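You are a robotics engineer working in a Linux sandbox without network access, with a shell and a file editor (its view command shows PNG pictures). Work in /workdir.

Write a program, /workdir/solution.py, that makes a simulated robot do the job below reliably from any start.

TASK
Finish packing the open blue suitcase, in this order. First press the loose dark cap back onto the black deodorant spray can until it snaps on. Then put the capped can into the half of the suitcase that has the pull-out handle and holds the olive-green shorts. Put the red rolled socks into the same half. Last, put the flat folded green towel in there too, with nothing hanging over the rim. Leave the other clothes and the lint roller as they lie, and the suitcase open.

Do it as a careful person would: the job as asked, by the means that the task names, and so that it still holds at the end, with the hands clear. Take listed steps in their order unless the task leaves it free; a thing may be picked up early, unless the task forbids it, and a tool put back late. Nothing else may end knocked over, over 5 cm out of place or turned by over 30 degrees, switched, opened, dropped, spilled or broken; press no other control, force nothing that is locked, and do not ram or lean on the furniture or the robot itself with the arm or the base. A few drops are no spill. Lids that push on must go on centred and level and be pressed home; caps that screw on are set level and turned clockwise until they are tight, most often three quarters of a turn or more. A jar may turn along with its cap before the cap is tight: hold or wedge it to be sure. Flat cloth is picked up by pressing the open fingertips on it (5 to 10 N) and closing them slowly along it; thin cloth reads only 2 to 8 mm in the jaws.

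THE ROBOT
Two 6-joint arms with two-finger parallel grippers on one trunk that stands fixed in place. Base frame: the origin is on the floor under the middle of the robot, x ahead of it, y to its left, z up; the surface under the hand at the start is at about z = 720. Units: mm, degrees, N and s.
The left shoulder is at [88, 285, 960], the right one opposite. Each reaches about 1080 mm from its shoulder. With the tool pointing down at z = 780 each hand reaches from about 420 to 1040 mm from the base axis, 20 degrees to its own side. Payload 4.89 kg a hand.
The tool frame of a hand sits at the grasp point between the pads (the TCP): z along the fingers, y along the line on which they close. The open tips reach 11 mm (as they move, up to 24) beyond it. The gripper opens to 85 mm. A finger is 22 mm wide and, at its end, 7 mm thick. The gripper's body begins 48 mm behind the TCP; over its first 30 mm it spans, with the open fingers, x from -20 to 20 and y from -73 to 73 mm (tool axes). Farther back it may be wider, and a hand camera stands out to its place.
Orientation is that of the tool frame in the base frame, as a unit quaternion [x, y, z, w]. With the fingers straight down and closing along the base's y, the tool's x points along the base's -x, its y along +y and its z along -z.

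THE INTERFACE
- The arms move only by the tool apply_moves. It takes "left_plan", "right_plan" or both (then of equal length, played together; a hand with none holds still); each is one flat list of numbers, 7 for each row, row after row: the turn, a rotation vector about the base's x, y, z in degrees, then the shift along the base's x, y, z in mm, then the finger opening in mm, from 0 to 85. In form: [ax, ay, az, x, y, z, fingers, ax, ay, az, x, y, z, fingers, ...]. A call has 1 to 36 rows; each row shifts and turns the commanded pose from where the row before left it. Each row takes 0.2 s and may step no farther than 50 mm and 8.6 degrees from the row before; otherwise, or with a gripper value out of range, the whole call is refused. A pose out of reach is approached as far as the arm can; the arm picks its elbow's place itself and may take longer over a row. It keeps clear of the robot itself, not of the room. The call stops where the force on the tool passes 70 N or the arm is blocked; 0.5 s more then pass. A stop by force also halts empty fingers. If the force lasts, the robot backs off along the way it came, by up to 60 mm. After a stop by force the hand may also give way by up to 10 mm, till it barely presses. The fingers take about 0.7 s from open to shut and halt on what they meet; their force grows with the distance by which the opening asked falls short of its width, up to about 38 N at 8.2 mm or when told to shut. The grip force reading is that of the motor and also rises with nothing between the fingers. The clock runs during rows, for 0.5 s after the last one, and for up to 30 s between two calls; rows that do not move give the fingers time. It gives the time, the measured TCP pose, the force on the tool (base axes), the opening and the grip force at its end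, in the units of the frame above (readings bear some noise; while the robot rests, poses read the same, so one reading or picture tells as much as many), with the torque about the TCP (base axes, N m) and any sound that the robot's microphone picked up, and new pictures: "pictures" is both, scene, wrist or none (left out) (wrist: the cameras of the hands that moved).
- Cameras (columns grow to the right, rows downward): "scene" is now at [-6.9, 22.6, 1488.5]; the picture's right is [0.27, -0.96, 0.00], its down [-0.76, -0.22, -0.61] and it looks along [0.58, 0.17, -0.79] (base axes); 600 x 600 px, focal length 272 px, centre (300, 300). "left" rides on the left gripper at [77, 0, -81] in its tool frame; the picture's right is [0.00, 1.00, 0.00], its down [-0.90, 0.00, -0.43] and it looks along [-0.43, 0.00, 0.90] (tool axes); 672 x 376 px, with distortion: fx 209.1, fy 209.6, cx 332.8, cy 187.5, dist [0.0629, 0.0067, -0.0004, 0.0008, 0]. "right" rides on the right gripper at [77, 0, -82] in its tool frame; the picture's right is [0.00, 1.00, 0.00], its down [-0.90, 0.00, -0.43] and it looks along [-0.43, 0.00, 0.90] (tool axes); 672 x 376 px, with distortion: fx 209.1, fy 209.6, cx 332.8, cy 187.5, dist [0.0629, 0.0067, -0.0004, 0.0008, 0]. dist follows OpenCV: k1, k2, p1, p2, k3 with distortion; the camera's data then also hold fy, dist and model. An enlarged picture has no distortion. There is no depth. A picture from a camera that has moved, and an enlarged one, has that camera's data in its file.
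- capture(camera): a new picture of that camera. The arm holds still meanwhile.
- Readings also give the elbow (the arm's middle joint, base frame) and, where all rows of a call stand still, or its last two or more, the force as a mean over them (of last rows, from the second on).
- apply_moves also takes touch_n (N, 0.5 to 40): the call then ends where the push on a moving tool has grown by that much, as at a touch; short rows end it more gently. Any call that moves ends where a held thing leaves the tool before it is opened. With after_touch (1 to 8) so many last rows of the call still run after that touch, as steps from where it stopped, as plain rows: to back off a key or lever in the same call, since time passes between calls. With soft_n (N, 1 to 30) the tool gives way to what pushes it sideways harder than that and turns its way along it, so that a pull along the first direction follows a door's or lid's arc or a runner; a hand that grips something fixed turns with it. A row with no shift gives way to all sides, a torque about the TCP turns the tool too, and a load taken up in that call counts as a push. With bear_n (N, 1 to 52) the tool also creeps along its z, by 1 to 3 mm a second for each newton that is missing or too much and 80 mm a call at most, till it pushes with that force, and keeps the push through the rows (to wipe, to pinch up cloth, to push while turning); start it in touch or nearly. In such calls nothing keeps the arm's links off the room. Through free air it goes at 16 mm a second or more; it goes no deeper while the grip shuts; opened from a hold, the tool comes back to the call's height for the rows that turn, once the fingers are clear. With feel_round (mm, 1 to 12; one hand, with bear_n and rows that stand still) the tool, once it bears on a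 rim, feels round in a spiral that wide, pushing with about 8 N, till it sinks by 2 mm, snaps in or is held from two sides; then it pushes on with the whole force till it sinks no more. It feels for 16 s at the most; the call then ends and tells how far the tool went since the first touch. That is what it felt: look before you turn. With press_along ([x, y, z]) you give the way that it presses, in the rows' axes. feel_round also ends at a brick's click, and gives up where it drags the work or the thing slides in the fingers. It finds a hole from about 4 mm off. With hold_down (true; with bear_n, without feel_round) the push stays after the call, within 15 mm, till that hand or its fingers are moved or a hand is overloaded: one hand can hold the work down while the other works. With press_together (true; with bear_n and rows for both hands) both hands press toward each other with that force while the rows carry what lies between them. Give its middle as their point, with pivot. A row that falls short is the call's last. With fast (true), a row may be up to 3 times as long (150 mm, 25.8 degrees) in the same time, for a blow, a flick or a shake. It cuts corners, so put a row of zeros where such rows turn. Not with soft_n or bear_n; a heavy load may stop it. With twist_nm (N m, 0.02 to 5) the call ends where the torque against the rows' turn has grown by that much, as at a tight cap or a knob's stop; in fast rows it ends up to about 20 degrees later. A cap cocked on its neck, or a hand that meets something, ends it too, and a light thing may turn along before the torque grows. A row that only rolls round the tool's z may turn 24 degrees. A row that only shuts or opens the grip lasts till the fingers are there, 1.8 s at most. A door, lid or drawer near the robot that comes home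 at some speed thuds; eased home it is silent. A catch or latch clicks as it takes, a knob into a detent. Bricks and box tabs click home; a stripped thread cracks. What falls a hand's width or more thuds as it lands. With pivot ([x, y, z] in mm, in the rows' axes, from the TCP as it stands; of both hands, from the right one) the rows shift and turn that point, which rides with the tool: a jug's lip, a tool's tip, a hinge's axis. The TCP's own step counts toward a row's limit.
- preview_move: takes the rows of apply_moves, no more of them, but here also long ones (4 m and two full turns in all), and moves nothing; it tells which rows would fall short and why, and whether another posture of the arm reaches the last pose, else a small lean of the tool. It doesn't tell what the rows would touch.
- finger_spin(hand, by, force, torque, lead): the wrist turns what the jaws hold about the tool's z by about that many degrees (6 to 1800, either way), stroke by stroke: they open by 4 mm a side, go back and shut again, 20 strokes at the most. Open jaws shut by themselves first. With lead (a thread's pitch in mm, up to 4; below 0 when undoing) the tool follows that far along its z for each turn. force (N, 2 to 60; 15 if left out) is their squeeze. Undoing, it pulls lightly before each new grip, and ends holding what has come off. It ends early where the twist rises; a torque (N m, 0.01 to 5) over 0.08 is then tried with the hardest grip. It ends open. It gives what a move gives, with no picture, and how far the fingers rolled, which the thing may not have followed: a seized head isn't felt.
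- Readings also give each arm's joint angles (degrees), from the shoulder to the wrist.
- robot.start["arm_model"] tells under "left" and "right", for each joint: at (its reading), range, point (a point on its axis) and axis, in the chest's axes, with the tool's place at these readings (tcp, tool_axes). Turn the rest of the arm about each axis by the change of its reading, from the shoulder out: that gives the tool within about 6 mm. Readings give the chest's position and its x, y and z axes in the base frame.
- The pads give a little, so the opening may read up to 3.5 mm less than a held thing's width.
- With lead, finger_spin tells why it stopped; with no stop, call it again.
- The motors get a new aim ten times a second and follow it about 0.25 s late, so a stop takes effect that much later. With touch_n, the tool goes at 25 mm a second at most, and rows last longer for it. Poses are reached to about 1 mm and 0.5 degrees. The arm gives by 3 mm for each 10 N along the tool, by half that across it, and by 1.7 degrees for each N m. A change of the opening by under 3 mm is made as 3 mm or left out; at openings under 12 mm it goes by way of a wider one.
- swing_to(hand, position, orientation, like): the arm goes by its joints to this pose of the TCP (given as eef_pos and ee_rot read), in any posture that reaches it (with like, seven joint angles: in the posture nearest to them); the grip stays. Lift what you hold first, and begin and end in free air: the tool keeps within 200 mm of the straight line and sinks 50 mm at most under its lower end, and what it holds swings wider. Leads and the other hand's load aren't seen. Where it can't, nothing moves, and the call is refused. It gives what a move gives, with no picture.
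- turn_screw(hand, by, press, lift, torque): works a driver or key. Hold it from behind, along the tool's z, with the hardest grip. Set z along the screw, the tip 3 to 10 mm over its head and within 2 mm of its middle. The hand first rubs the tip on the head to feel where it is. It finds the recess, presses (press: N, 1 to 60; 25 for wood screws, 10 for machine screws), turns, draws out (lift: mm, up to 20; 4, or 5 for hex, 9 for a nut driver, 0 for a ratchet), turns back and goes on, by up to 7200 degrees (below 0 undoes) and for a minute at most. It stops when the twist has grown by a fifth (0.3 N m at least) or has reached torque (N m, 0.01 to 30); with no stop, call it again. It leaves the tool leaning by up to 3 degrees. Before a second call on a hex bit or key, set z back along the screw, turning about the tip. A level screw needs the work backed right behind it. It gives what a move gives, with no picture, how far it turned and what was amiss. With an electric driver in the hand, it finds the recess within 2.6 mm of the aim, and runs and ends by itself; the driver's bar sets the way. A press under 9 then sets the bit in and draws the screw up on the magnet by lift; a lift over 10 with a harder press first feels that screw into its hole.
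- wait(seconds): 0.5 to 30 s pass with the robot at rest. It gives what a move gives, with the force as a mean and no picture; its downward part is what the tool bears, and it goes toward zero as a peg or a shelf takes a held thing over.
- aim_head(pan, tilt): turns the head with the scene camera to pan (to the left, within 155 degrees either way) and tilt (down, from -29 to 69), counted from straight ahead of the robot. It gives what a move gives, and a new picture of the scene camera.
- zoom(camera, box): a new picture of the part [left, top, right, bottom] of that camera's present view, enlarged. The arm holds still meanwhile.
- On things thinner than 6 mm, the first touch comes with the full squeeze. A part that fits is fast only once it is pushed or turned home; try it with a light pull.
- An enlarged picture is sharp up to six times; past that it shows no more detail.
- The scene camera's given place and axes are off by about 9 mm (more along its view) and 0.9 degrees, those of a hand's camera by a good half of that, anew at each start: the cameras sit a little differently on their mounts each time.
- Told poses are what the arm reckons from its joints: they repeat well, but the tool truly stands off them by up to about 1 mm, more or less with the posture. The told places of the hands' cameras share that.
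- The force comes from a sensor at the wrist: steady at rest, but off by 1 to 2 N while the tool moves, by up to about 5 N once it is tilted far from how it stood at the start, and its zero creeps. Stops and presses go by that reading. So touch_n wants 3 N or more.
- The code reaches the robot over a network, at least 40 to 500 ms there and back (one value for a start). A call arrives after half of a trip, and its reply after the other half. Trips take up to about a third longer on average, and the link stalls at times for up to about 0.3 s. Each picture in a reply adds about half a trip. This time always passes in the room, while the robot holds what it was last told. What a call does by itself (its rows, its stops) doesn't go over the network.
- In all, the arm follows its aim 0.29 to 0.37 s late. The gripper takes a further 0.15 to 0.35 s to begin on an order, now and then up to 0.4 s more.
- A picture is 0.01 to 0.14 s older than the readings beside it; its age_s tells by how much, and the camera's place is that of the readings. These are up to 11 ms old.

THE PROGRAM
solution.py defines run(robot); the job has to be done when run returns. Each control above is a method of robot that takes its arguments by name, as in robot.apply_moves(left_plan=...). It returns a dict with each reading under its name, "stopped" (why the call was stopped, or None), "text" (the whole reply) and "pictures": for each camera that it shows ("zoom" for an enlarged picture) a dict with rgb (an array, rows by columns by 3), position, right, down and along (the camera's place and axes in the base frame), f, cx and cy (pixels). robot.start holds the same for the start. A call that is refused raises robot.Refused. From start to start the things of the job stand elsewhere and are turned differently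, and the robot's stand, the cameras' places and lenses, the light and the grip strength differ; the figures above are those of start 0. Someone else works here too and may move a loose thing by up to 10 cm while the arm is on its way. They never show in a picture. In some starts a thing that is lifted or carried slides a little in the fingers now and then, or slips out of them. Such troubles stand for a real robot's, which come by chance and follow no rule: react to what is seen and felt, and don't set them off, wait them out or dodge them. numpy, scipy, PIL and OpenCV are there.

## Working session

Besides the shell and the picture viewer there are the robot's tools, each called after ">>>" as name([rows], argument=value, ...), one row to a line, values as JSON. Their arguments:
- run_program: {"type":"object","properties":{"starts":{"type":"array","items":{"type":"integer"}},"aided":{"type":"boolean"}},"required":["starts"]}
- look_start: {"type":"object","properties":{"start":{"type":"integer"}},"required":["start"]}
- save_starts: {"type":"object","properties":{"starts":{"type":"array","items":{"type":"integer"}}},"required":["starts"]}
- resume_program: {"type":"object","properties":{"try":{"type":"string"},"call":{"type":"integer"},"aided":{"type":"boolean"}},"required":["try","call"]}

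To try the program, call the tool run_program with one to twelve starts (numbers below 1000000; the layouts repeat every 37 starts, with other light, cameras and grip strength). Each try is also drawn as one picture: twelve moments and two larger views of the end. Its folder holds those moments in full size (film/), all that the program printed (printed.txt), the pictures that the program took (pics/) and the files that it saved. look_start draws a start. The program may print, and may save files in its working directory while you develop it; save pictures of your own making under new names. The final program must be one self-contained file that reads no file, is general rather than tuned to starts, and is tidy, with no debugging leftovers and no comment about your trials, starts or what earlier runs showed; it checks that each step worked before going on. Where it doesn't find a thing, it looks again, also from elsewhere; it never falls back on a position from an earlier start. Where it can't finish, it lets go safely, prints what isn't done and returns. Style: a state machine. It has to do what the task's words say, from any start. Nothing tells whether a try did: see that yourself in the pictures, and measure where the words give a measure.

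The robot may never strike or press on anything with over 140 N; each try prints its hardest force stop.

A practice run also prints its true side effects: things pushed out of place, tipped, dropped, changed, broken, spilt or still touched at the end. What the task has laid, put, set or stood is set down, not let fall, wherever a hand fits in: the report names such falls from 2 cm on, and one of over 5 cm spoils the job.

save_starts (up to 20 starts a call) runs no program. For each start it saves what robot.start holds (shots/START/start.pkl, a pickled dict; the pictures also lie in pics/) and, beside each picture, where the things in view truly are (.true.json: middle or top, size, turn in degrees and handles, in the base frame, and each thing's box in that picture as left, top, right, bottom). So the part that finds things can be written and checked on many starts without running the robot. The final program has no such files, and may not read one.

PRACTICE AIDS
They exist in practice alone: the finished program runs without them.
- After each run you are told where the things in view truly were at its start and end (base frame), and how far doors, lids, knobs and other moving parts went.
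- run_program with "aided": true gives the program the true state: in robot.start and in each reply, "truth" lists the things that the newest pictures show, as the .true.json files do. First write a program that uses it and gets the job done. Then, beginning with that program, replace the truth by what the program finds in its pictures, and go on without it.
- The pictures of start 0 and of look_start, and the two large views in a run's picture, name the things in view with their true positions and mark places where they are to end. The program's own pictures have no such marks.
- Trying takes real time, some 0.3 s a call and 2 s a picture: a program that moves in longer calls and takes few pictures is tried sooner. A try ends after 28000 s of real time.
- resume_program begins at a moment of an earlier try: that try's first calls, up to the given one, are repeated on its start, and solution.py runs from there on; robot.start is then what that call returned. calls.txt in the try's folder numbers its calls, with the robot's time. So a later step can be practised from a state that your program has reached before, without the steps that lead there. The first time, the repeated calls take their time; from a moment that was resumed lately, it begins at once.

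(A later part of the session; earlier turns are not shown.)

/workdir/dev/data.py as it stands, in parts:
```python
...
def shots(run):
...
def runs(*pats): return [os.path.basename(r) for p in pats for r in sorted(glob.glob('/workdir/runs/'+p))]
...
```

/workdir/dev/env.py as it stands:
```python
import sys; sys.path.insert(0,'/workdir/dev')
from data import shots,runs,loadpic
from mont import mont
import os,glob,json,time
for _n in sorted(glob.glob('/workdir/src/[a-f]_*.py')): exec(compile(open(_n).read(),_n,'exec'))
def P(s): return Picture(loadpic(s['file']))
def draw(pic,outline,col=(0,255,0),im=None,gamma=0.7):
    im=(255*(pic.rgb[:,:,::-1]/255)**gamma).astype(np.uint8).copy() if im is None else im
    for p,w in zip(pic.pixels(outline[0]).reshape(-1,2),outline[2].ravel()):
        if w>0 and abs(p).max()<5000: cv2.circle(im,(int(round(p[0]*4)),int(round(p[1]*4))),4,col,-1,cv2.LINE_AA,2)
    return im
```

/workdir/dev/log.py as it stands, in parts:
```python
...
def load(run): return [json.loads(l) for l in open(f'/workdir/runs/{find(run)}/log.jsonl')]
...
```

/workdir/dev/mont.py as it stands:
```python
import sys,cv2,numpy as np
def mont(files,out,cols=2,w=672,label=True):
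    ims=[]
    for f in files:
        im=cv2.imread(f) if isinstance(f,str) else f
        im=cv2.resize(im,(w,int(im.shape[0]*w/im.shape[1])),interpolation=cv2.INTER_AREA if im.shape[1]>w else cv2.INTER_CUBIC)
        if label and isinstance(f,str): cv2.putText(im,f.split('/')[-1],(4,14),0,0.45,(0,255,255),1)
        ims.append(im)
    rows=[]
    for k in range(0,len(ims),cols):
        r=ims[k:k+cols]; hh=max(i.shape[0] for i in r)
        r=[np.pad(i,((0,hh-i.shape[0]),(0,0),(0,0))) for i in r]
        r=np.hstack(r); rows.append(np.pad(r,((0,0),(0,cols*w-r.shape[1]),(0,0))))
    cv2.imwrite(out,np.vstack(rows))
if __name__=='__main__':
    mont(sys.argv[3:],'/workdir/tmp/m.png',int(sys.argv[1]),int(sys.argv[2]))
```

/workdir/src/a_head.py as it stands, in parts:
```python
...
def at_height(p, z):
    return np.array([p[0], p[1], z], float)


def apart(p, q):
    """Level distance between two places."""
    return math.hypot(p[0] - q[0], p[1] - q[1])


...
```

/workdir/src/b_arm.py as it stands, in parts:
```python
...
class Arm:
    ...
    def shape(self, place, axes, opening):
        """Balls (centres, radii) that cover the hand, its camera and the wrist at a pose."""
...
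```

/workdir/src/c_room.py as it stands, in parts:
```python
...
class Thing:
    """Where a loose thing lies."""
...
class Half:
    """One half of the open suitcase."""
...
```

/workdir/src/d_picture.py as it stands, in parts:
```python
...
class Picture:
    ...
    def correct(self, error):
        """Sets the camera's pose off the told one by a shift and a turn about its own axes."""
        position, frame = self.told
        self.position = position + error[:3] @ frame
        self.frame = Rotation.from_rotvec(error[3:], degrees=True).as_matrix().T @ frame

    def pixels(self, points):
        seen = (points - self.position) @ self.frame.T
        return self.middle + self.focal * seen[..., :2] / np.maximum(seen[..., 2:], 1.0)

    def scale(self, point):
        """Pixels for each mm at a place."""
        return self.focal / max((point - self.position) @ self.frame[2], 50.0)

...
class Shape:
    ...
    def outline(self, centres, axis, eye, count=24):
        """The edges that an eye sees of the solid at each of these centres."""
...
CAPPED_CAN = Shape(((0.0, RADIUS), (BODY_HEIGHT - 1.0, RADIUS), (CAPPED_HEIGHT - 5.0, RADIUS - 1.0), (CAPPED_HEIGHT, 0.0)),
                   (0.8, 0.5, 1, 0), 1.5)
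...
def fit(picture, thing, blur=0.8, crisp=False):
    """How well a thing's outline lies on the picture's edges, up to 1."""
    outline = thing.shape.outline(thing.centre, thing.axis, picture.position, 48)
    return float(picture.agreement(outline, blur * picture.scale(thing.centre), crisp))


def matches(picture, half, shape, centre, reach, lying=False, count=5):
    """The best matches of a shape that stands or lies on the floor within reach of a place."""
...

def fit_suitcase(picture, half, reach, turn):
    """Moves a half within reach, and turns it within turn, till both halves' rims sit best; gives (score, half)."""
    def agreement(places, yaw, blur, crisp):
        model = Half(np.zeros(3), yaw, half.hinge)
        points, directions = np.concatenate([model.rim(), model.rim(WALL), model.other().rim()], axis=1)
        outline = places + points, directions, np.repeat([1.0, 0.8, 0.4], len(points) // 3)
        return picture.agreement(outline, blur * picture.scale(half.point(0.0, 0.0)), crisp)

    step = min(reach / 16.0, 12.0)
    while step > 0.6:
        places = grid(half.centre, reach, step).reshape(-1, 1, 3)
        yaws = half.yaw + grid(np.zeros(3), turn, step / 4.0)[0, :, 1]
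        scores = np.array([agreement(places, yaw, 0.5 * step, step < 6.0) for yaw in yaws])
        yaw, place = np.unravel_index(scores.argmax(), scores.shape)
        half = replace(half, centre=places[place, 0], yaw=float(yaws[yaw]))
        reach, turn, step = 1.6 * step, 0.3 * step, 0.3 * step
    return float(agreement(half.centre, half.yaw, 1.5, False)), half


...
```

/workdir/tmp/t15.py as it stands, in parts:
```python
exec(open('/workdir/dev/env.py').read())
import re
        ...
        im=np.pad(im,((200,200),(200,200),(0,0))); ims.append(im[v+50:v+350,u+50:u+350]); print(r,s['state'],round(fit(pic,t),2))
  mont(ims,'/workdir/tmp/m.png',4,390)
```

```bash
cd /workdir; python3 dev/log.py 104 52 80 can | cut -c1-190; python3 dev/log.py 107 0 200 notes | grep -n None | cut -c1-150; grep -h '"heard": \["' runs/016_start{13,104}/log.jsonl | python3 -c "
import sys,json
for l in sys.stdin: d=json.loads(l); print(d['n'],d['heard'],d['stopped'])"
```

```text
52 zoom left can[326,187,797]t0
     > best 0.81 0.42 ; check can 1.2 capped [323.7, 185.1, 803.5] up err [-2.3, -1.9, 6.5]
53 101.8 pack_can touch=4.0 [322.9,185.7,803.2] Fz 1.3 w 85.1  can[326,187,797]t0
54 103.7 pack_can  [323.0,185.9,803.3] Fz 2.3 w 47.6  can[324,188,797]t0
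55 106.2 pack_can  [322.4,186.0,985.8] Fz -0.3 w 47.6  can[323,188,979]t0
56 111.5 pack_can  [323.0,185.7,986.0] Fz 0.2 w 47.6  can[323,179,988]t90
57 115.6 pack_can  [716.3,-97.6,956.0] Fz 0.8 w 33.1 stopped in row 17 (left h heard: thud can[741,-57,770]t90
     > ! Slipped the can slipped out of the fingers
58 117.1 pack_can  [716.3,-97.7,956.0] Fz 0.8 w 48.1  can[792,-54,770]t90
59 118.2 pack_can  [716.3,-97.7,956.1] Fz 0.8 w 48.1  can[792,-54,770]t90
60 121.3 size_up  [321.2,138.4,967.4] Fz 1.3 w 85.1  can[792,-54,770]t90
61 zoom left can[792,-54,770]t90
     > best 0.33 0.31 ; best 0.49 0.47 ; spot can left None
62 126.5 size_up  [430.1,639.9,1099.7] Fz 0.4 w 85.1  can[792,-54,770]t90
63 zoom scene can[792,-54,770]t90
     > best 0.36 0.32 ; best 0.76 0.72 ; spot can scene capped [791.6, -43.3, 770.0] -89 err [-0.4, 10.7, 0.0]
64 136.1 size_up  [768.6,-84.1,968.3] Fz 0.5 w 85.1  can[792,-54,770]t90
65 zoom left can[792,-54,770]t90
     > best 0.28 0.25 ; best 0.56 0.53 ; spot can left capped [792.1, -46.9, 770.0] 92 err [0.1, 7.1, 0.0]
66 139.5 pack_can  [756.5,-48.7,946.1] Fz 0.9 w 62.1  can[792,-54,770]t90
67 zoom left can[792,-54,770]t90
     > best 0.64 ; check can 0.5 capped [792.4, -46.5, 770.0] 92 err [0.4, 7.5, 0.0]
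68 144.0 pack_can touch=4.0 [756.8,-48.4,866.5] Fz 1.7 w 62.1  can[792,-54,770]t90
69 zoom left can[792,-54,770]t90
     > best 0.72 ; check can 0.3 capped [792.1, -46.5, 770.0] 92 err [0.1, 7.5, 0.0]
70 148.5 pack_can touch=4.0 [780.6,-47.3,799.9] Fz 1.2 w 62.1 stopped in row 17 (left h can[793,-54,770]t90
     > ! Failed the hand met something beside the can
71 150.0 pack_can  [779.6,-46.3,799.9] Fz 1.0 w 77.3  can[793,-54,770]t90
72 152.3 pack_can  [779.7,-46.6,955.1] Fz 0.9 w 77.3  can[793,-54,770]t90
73 154.8 size_up  [757.0,-80.3,968.5] Fz 0.1 w 85.1  can[793,-54,770]t90
74 zoom left can[793,-54,770]t90
     > best 0.42 0.30 ; best 0.63 0.60 ; spot can left capped [792.2, -46.8, 770.0] 92 err [-0.8, 7.2, 0.0]
75 158.8 pack_can  [757.2,-47.8,946.2] Fz 1.6 w 62.1  can[793,-54,770]t90
76 zoom left can[793,-54,770]t90
     > best 0.65 ; check can 0.7 capped [792.9, -46.8, 770.0] 92 err [-0.1, 7.2, 0.0]
77 163.3 pack_can touch=4.0 [757.4,-48.2,865.9] Fz 1.1 w 62.1  can[793,-54,770]t90
78 zoom left can[793,-54,770]t90
     > best 0.73 ; check can 0.3 capped [792.9, -46.4, 770.0] 92 err [-0.1, 7.6, 0.0]
79 167.8 pack_can touch=4.0 [780.6,-47.1,799.5] Fz 0.9 w 62.1 stopped in row 17 (left h can[793,-54,770]t90
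     > ! Failed the hand met something beside the can
80 169.3 pack_can  [780.2,-47.2,799.5] Fz 0.9 w 77.3  can[793,-54,770]t90
33:     > spot towel scene None
34:     > spot towel scene None
35:     > spot towel scene None
36:     > spot towel left None
37:     > spot towel left None
38:     > spot towel left None
39:     > spot towel left None
40:     > spot towel left None
41:     > spot towel left None
46 ['heard: snap'] None
58 ['heard: thud, thud'] stopped in row 19 (left hand): the held thing left the tool; the commanded pose is now the measured one
131 ['heard: thud'] stopped in row 7 (left hand): the held thing left the tool; the commanded pose is now the measured one
45 ['heard: snap'] None
57 ['heard: thud'] stopped in row 17 (left hand): the held thing left the tool; the commanded pose is now the measured one
```

```bash
cd /workdir; cat >> dev/env.py <<'E'
import log as _log
def calib(run):
    for d in _log.load(run):
        for n in d.get('notes',[]):
            if n.startswith('calib'): return np.array(json.loads(n[6:n.index(']')+1]))
    return np.zeros(6)
def half_of(s): return Half(at_height(np.array(s['truth']['suitcase']['centre'])+[1.5,-11.5,0],0),0.,-1,(np.array([-255,-86.]),np.array([-100,170.])))
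def PC(s):
    pic=P(s)
    if s['cam']=='left': pic.correct(calib(s['run']))
    return pic
def aim(pic,z=750):
    h,w=pic.rgb.shape[:2]; d=np.append((np.array([w/2,h/2])-pic.middle)/pic.focal,1)@pic.frame
    return pic.position+d*(z-pic.position[2])/d[2]
def crop(pic,t,half=110,size=220,outline=True):
    im=draw(pic,t.shape.outline(t.centre,t.axis,pic.position,16)) if outline else draw(pic,(np.zeros((1,3)),0,np.zeros(1)))
    u,v=pic.pixels(t.centre).astype(int); r=int(half*pic.scale(t.centre)); im=np.pad(im,((r,r),(r,r),(0,0)))
    return cv2.resize(im[v:v+2*r,u:u+2*r],(size,size),interpolation=cv2.INTER_AREA if 2*r>size else cv2.INTER_CUBIC)
E
cat > tmp/t17.py <<'E'
exec(open('/workdir/dev/env.py').read())
import pickle
rows=[]
for r in runs('016_*','015_*'):
    S=shots(r); L=[s for s in S if s['zoom'] and s['truth']['can']['tilt']>60 and s['state'] in('size_up','pack_can')]
    if len(L)>14: L=L[:24:2]+L[24::6]
    L+=[s for s in S if s['zoom'] and s['state']=='pack_socks' and s['cam']=='scene'][:1]
    for s in L:
        pic=PC(s); c=np.array(s['truth']['can']['centre'])
        for t in matches(pic,half_of(s),CAPPED_CAN,aim(pic),330 if s['cam']=='scene' else 150,True,6):
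            if fit(pic,t)>0.42: rows.append((s,t.centre,t.axis,fit(pic,t),apart(t.centre,c)))
pickle.dump(rows,open('/workdir/tmp/lying.pkl','wb')); print(len(rows))
E
time python3 tmp/t17.py
cat > tmp/t18.py <<'E'
exec(open('/workdir/dev/env.py').read())
import pickle
rows=pickle.load(open('/workdir/tmp/lying.pkl','rb')); ims=[]
F=sorted([r for r in rows if r[4]>60],key=lambda r:-r[3])[:16]; T=[];seen=set()
for r in sorted(rows,key=lambda r:-r[3]):
    if r[4]<25 and r[0]['file'] not in seen: seen.add(r[0]['file']); T.append(r)
T=T[::-1][:16]
for s,c,a,f,d in F+T:
    im=crop(PC(s),Thing(c,a,CAPPED_CAN),size=195); cv2.putText(im,f'{f:.2f} {d:.0f}',(2,14),0,.5,(0,255,255)); ims.append(im)
mont(ims,'/workdir/tmp/m.png',8,195)
E
python3 tmp/t18.py
```

```text
280
real	1m15.824s
user	1m17.741s
sys	0m1.494s
```

View /workdir/tmp/m.png

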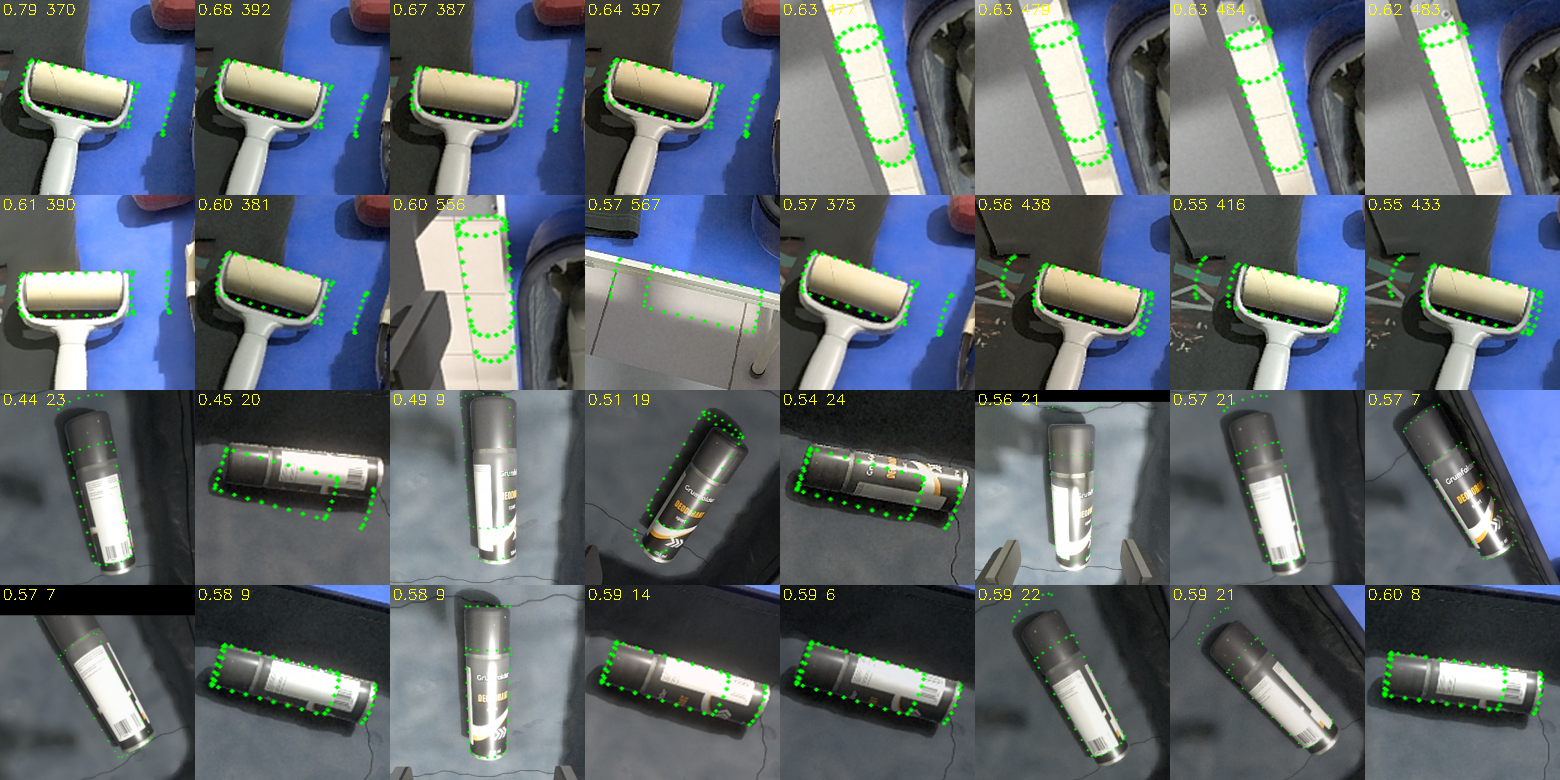

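```bash
cd /workdir && ls && cat build.sh && wc -l src/* && cat src/a_head.py src/b_arm.py src/c_room.py
```

```text
__pycache__
build.sh
dev
pics
runs
shots
solution.py
src
start0
tmp
tools_a.py
tools_b.py
#!/bin/bash
cd /workdir
cat src/[a-h]_*.py > solution.py
[ "$1" = dev ] && cat ${2:-} dev/logwrap.py >> solution.py </dev/null
python3 -m py_compile solution.py && wc -l solution.py
   84 src/a_head.py
  199 src/b_arm.py
   89 src/c_room.py
  203 src/d_picture.py
  254 src/e_eyes.py
   91 src/f_plan.py
  256 src/g_job.py
 1176 total
"""Cap the deodorant can, then pack the can, the socks and the towel into the suitcase.

Lengths are in mm, angles in degrees, forces in N; places are in the robot's base frame.
"""
import math
import re
from collections import Counter
from dataclasses import dataclass, replace
from enum import Enum, auto

import cv2
import numpy as np
from scipy import ndimage, optimize
from scipy.spatial.transform import Rotation

# Sizes of the things of the job.
TABLE_Z = 720.0
RADIUS = 24.0                   # of the can and of its cap
CAP_HEIGHT = 43.0
BODY_HEIGHT = 124.0             # the cap's seat on the can
COLLAR_HEIGHT = 141.0           # the metal ring round the nozzle
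COLLAR_RADIUS = 16.0
BARE_HEIGHT = 154.0
CAPPED_HEIGHT = BODY_HEIGHT + CAP_HEIGHT
SOCKS_RADIUS = 28.0
SOCKS_LENGTH = 76.0
TOWEL_SIZE = (300.0, 210.0)
TOWEL_THICKNESS = 9.0
HALF_SIZE = np.array([547.0, 395.0])    # one half of the suitcase, over its rim
HALF_GAP = 6.0
CORNER_RADIUS = 56.0
WALL = 10.5
RIM_Z = TABLE_Z + 120.0
LINING_Z = TABLE_Z + 26.0
SHORTS_Z = LINING_Z + 40.0

# The robot's build.
SHOULDER_Z = 960.0
UPPER_ARM, FOREARM = 425.0, 392.0
WRIST_SIDE, WRIST_AHEAD, WRIST_TO_TCP = 134.0, 100.0, 242.0
OPEN = 85.0
TRAVEL_Z = TABLE_Z + 235.0      # above all that stands on the table

UP = np.array([0.0, 0.0, 1.0])


# ---------------------------------------------------------------- geometry

def unit(v):
    return np.asarray(v, float) / np.linalg.norm(v)


def heading(degrees):
    """Level unit vector with this azimuth."""
    return np.array([math.cos(math.radians(degrees)), math.sin(math.radians(degrees)), 0.0])


def azimuth(v):
    return math.degrees(math.atan2(v[1], v[0]))


def at_height(p, z):
    return np.array([p[0], p[1], z], float)


def apart(p, q):
    """Level distance between two places."""
    return math.hypot(p[0] - q[0], p[1] - q[1])


def turned(axis, degrees):
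    return Rotation.from_rotvec(unit(axis) * degrees, degrees=True).as_matrix()


def tool_axes(camera_side, tilt=0.0):
    """Tool pointing down with its camera toward this azimuth, its tip then swung that way by tilt."""
    x = heading(camera_side)
    y = np.cross(-UP, x)
    return turned(y, tilt) @ np.column_stack([x, y, -UP])


def tip_reach(opening):
    """How far the fingertips stand beyond the TCP."""
    return 24.0 - 13.0 * (opening / OPEN) ** 2


# ---------------------------------------------------------------- the arms

class Failed(Exception):
    """A step did not work out; the message says why."""


class Slipped(Failed):
    """What a hand held has left its fingers."""


class Arm:
    """One arm: its reach, its motions and its latest readings."""

    def __init__(self, link, name):
        self.link, self.name = link, name
        self.side = 1.0 if name == "left" else -1.0
        self.base = np.array([60.0, 420.0 * self.side, SHOULDER_Z])
        self.opening = OPEN
        self.holding = None
        self.rest = (np.array([430.0, 640.0 * self.side, 1100.0]), tool_axes(180.0))

    def reading(self, key):
        return self.link.readings[f"{self.name}_{key}"]

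    @property
    def place(self):
        return np.array(self.reading("eef_pos"), float)

    @property
    def axes(self):
        return Rotation.from_quat(self.reading("ee_rot")).as_matrix()

    @property
    def width(self):
        return float(self.reading("gripper_width"))

    def _wrist(self, place, pointing):
        """The wrist's centre, the arm plane's outward and sideways directions, and the wrist's axis."""
        centre = place - WRIST_TO_TCP * pointing
        distance = max(apart(centre, self.base), WRIST_SIDE)
        outward = heading(azimuth(centre - self.base) + self.side * math.degrees(math.asin(WRIST_SIDE / distance)))
        sideways = np.cross(UP, outward)
        return centre, outward, sideways, np.cross(pointing, sideways)

    def roll(self, place, axes):
        """The last joint's angle at a pose."""
        zero = -unit(self._wrist(place, axes[:, 2])[3])
        return math.degrees(math.atan2(np.cross(zero, axes[:, 0]) @ axes[:, 2], zero @ axes[:, 0]))

    def ease(self, place, axes):
        """How far a pose lies inside the arm's reach, roughly in mm; below 0 it lies outside."""
        centre, outward, _, axis = self._wrist(place, axes[:, 2])
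        arm = centre - WRIST_AHEAD * unit(axis) - self.base
        stretch = math.hypot(arm @ outward, arm[2])
        return min(UPPER_ARM + FOREARM - 3.0 - stretch, stretch - 150.0, apart(centre, self.base) - 215.0,
                   3.0 * (170.0 - abs(self.roll(place, axes))), 200.0 * (np.linalg.norm(axis) - 0.35))

    def shape(self, place, axes, opening):
        """Balls (centres, radii) that cover the hand, its camera and the wrist at a pose."""
        half, tip = opening / 2.0, tip_reach(opening)
        finger = [(x, half + 4.0, tip - z, 5.0) for x in (-6.0, 6.0) for z in (5.0, 17.0, 29.0)]
        finger += [(0.0, half + 11.0, tip - 42.0, 14.0), (0.0, 0.75 * half + 22.0, tip - 62.0, 20.0),
                   (0.0, 0.25 * half + 42.0, -76.0, 20.0), (0.0, 20.0, -70.0, 20.0)]
        balls = np.array([(x, s * y, z, r) for x, y, z, r in finger for s in (-1.0, 1.0)]
                         + [(0.0, 0.0, -112.0, 42.0), (0.0, 0.0, -160.0, 46.0), (0.0, 0.0, -WRIST_TO_TCP, 62.0),
                            (82.0, 0.0, -93.0, 26.0), (55.0, 0.0, -110.0, 14.0)])
        centre, _, sideways, axis = self._wrist(place, axes[:, 2])
        inner = centre - WRIST_AHEAD * unit(axis)
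        joints = [inner, inner + self.side * 127.0 * sideways]
        return np.vstack([place + balls[:, :3] @ axes.T, joints]), np.append(balls[:, 3], [62.0, 62.0])

    def _between(self, start, end, share):
        """The pose part way between two others, the last joint turning within its range."""
        (p0, a0), (p1, a1) = start, end
        place, pointing = p0 + share * (p1 - p0), unit(a0[:, 2] + share * (a1[:, 2] - a0[:, 2]))
        roll = (1.0 - share) * self.roll(p0, a0) + share * self.roll(p1, a1)
        x = turned(pointing, roll) @ -unit(self._wrist(place, pointing)[3])
        return place, np.column_stack([x, np.cross(pointing, x), pointing])

    def _leg(self, start, end, step):
        """Rows from one pose to another."""
        turn = Rotation.from_matrix(end[1] @ start[1].T).as_rotvec(degrees=True)
        if np.linalg.norm(turn) < 30.0 and abs(self.roll(*start) - self.roll(*end)) < 180.0:
            count = max(1, math.ceil(np.linalg.norm(end[0] - start[0]) / step), math.ceil(np.linalg.norm(turn) / 7.0))
            return [[*(turn / count), *((end[0] - start[0]) / count), self.opening]] * count
        count = max(4, math.ceil(np.linalg.norm(end[0] - start[0]) / step))
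        while True:
            poses = [self._between(start, end, share) for share in np.linspace(0.0, 1.0, count + 1)]
            rows = [[*Rotation.from_matrix(b[1] @ a[1].T).as_rotvec(degrees=True), *(b[0] - a[0]), self.opening]
                    for a, b in zip(poses, poses[1:])]
            if max(np.linalg.norm(row[:3]) for row in rows) <= 8.0:
                return rows
            count += 2

    def _play(self, rows, **options):
        """Runs rows, in as many calls as they need, and tells why they stopped early, if they did."""
        for first in range(0, len(rows), 36):
            plan = [float(v) for row in rows[first:first + 36] for v in row]
            stopped = self.link.call("apply_moves", **{f"{self.name}_plan": plan}, **options)["stopped"]
            if self.holding and ("left the tool" in (stopped or "") or self.width < self.holding[1]):
                name, self.holding = self.holding[0], None
                raise Slipped(f"the {name} slipped out of the fingers")
            if stopped:
                return stopped
        return None

    def _rows(self, poses, step):
        rows, last = [], (self.place, self.axes)
        for place, axes in poses:
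            pose = (np.array(place, float), last[1] if axes is None else axes)
            rows += self._leg(last, pose, step)
            last = pose
        return rows

    def follow(self, poses, step=45.0):
        """Goes through poses (place, axes or None) in free air."""
        stopped = self._play(self._rows(poses, step))
        if stopped and np.linalg.norm(self.place - poses[-1][0]) > 10.0:
            raise Failed(f"the {self.name} arm was stopped on its way ({stopped})")

    def go(self, place, axes=None, step=45.0):
        self.follow([(place, axes)], step)

    def settle(self, place, axes):
        """Goes to a pose and takes up what is left of the way."""
        self.go(place, axes, 25.0)
        if np.linalg.norm(self.place - place) > 1.2:
            self.go(place, axes, 25.0)

    def feel_to(self, place, force, step=5.0):
        """Moves slowly toward a place; tells whether it touched something first."""
        return self._play(self._rows([(place, None)], step), touch_n=force) is not None

    def bear(self, force, rows, openings=()):
        """Pushes along the tool with this force, standing still or while the fingers shut."""
        plan = [[0.0] * 6 + [self.opening]] * rows + [[0.0] * 6 + [width] for width in openings]
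        self.opening = plan[-1][-1]
        self._play(plan, bear_n=force)

    def fingers(self, opening):
        """Opens or shuts the fingers and waits till they rest."""
        self.opening = float(opening)
        self._play([[0.0] * 6 + [self.opening]])
        if abs(self.width - opening) > 2.0 and self.reading("grasp_force") < 15.0:
            self.link.call("wait", seconds=0.8)

    def let_go(self, opening):
        self.holding = None
        self.fingers(opening)

    def travel(self, place, axes, height=TRAVEL_Z, step=45.0):
        """Goes to a pose by a way that keeps at least this high."""
        start, poses = self.place, []
        if apart(start, place) > 25.0 or Rotation.from_matrix(axes @ self.axes.T).magnitude() > 0.2:
            if start[2] < height - 5.0:
                poses.append((at_height(start, height), None))
            if place[2] < height - 5.0:
                poses.append((at_height(place, height), axes))
        self.follow(poses + [(place, axes)], step)

    def park(self):
        if np.linalg.norm(self.place - self.rest[0]) > 5.0:
            self.travel(*self.rest)


class Link:
    """Passes calls on to the robot, keeps its latest readings and sounds, and lets one arm work at a time."""

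    def __init__(self, robot):
        self.robot = robot
        self.readings = dict(robot.start)
        self.heard = []
        self.arms = Arm(self, "left"), Arm(self, "right")

    @property
    def snapped(self):
        """Whether the cap was heard to snap on, and not to pop off since."""
        return self.heard[-1:] == ["snap"]

    def use(self, arm):
        if arm is not self.arm:
            self.arm.park()
        self.arm = arm
        return arm

    def park(self):
        for arm in self.arms:
            arm.park()

    def call(self, control, **arguments):
        reply = getattr(self.robot, control)(**arguments)
        self.readings.update(reply)
        for line in reply["text"].splitlines():
            if line.startswith("heard"):
                self.heard += re.findall("snap|pop", line)
        return reply


# ---------------------------------------------------------------- the room

@dataclass
class Thing:
    """Where a loose thing lies."""
    centre: np.ndarray
    axis: np.ndarray            # toward the head of the can or the cap; the long way of a cloth
    shape: object = None

    @property
    def upright(self):
        return self.axis[2] > 0.9

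    def spine(self):
        """Places along its axis, from foot to head."""
        half = max(self.shape.length / 2.0 - self.shape.radius, 0.0)
        return self.centre + np.linspace(-half, half, 5)[:, None] * self.axis

    def posts(self):
        """Upright posts (place, radius, top) that cover it."""
        if self.upright:
            foot = self.centre[2] - self.shape.length / 2.0
            return [(self.centre, radius, foot + height + 4.0) for height, radius in self.shape.profile[1:]]
        return [(place, self.shape.radius + 3.0, place[2] + self.shape.radius) for place in self.spine()]


def prism_distance(level, above):
    """Distance from an upright solid, given the level distance from its side and the height over its top."""
    return np.where(level > 0.0, np.hypot(level, np.maximum(above, 0.0)), np.maximum(level, above))


@dataclass
class Half:
    """One half of the open suitcase."""
    centre: np.ndarray
    yaw: float                  # of its long side, pointing away from the robot
    hinge: float = -1.0         # the side on which the other half lies: +1 left, -1 right
    shorts: tuple = (0.0, 0.0)  # the lowest and the highest (along, across) that the shorts cover

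    def point(self, along, across, z=RIM_Z):
        return at_height(self.centre + along * heading(self.yaw) + across * heading(self.yaw + 90.0), z)

    def local(self, points):
        offset = np.asarray(points, float)[..., :2] - self.centre[:2]
        return offset @ np.column_stack([heading(self.yaw)[:2], heading(self.yaw + 90.0)[:2]])

    def other(self):
        return Half(self.point(0.0, self.hinge * (HALF_SIZE[1] + HALF_GAP), 0.0), self.yaw, -self.hinge)

    def rim(self, inset=0.0):
        """Points along the rim, so far within its outer edge, and its direction at each."""
        (a, b), shares = HALF_SIZE / 2.0 - CORNER_RADIUS, np.linspace(-1.0, 1.0, 10)
        marks = [(a, share * b, 0.0) for share in shares] + [(share * a, b, 90.0) for share in shares]
        marks += [(a, b, 30.0), (a, b, 60.0), (-a, b, 120.0), (-a, b, 150.0)]
        marks += [(-along, -across, angle + 180.0) for along, across, angle in marks]
        points = [self.point(x, y) + (CORNER_RADIUS - inset) * heading(self.yaw + angle) for x, y, angle in marks]
        return np.array(points), np.array([heading(self.yaw + angle + 90.0) for _, _, angle in marks])

    def outside(self, points):
        """Level distance of points from the rim's outer edge, below 0 within it."""
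        q = np.abs(self.local(points)) - (HALF_SIZE / 2.0 - CORNER_RADIUS)
        return np.linalg.norm(np.maximum(q, 0.0), axis=-1) + np.minimum(q.max(axis=-1), 0.0) - CORNER_RADIUS

    def beside(self, points):
        """Level distance of points from the whole suitcase, below 0 within it."""
        return np.minimum(self.outside(points), self.other().outside(points))

    def holds(self, points, margin=0.0):
        return bool(np.all(self.outside(points) < -WALL - margin))

    def floor(self, points):
        """The height of what lies under points: the table, the lining or the shorts."""
        local = self.local(points)
        on_shorts = np.all((local > self.shorts[0]) & (local < self.shorts[1]), axis=-1)
        return np.where(on_shorts, SHORTS_Z, np.where(self.beside(points) < 0.0, LINING_Z, TABLE_Z))

    def clearance(self, balls, posts=()):
        """The least gap between balls and the floor, the suitcase's walls, its side handle or upright posts."""
        centres, radii = balls
        heights = centres[:, 2]
        along, across = self.local(centres).T
        handle = np.maximum(np.abs(along) - 105.0, np.abs(across + self.hinge * (HALF_SIZE[1] / 2.0 + 12.0)) - 16.0)
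        walls = np.minimum(np.abs(self.beside(centres) + WALL / 2.0) - WALL / 2.0, handle)
        gaps = [heights - self.floor(centres) + np.where(radii > 15.0, -10.0, 8.0), prism_distance(walls, heights - RIM_Z)]
        gaps += [prism_distance(np.linalg.norm(centres[:, :2] - place[:2], axis=1) - radius, heights - top)
                 for place, radius, top in posts]
        return float((np.min(gaps, axis=0) - radii).min())
```

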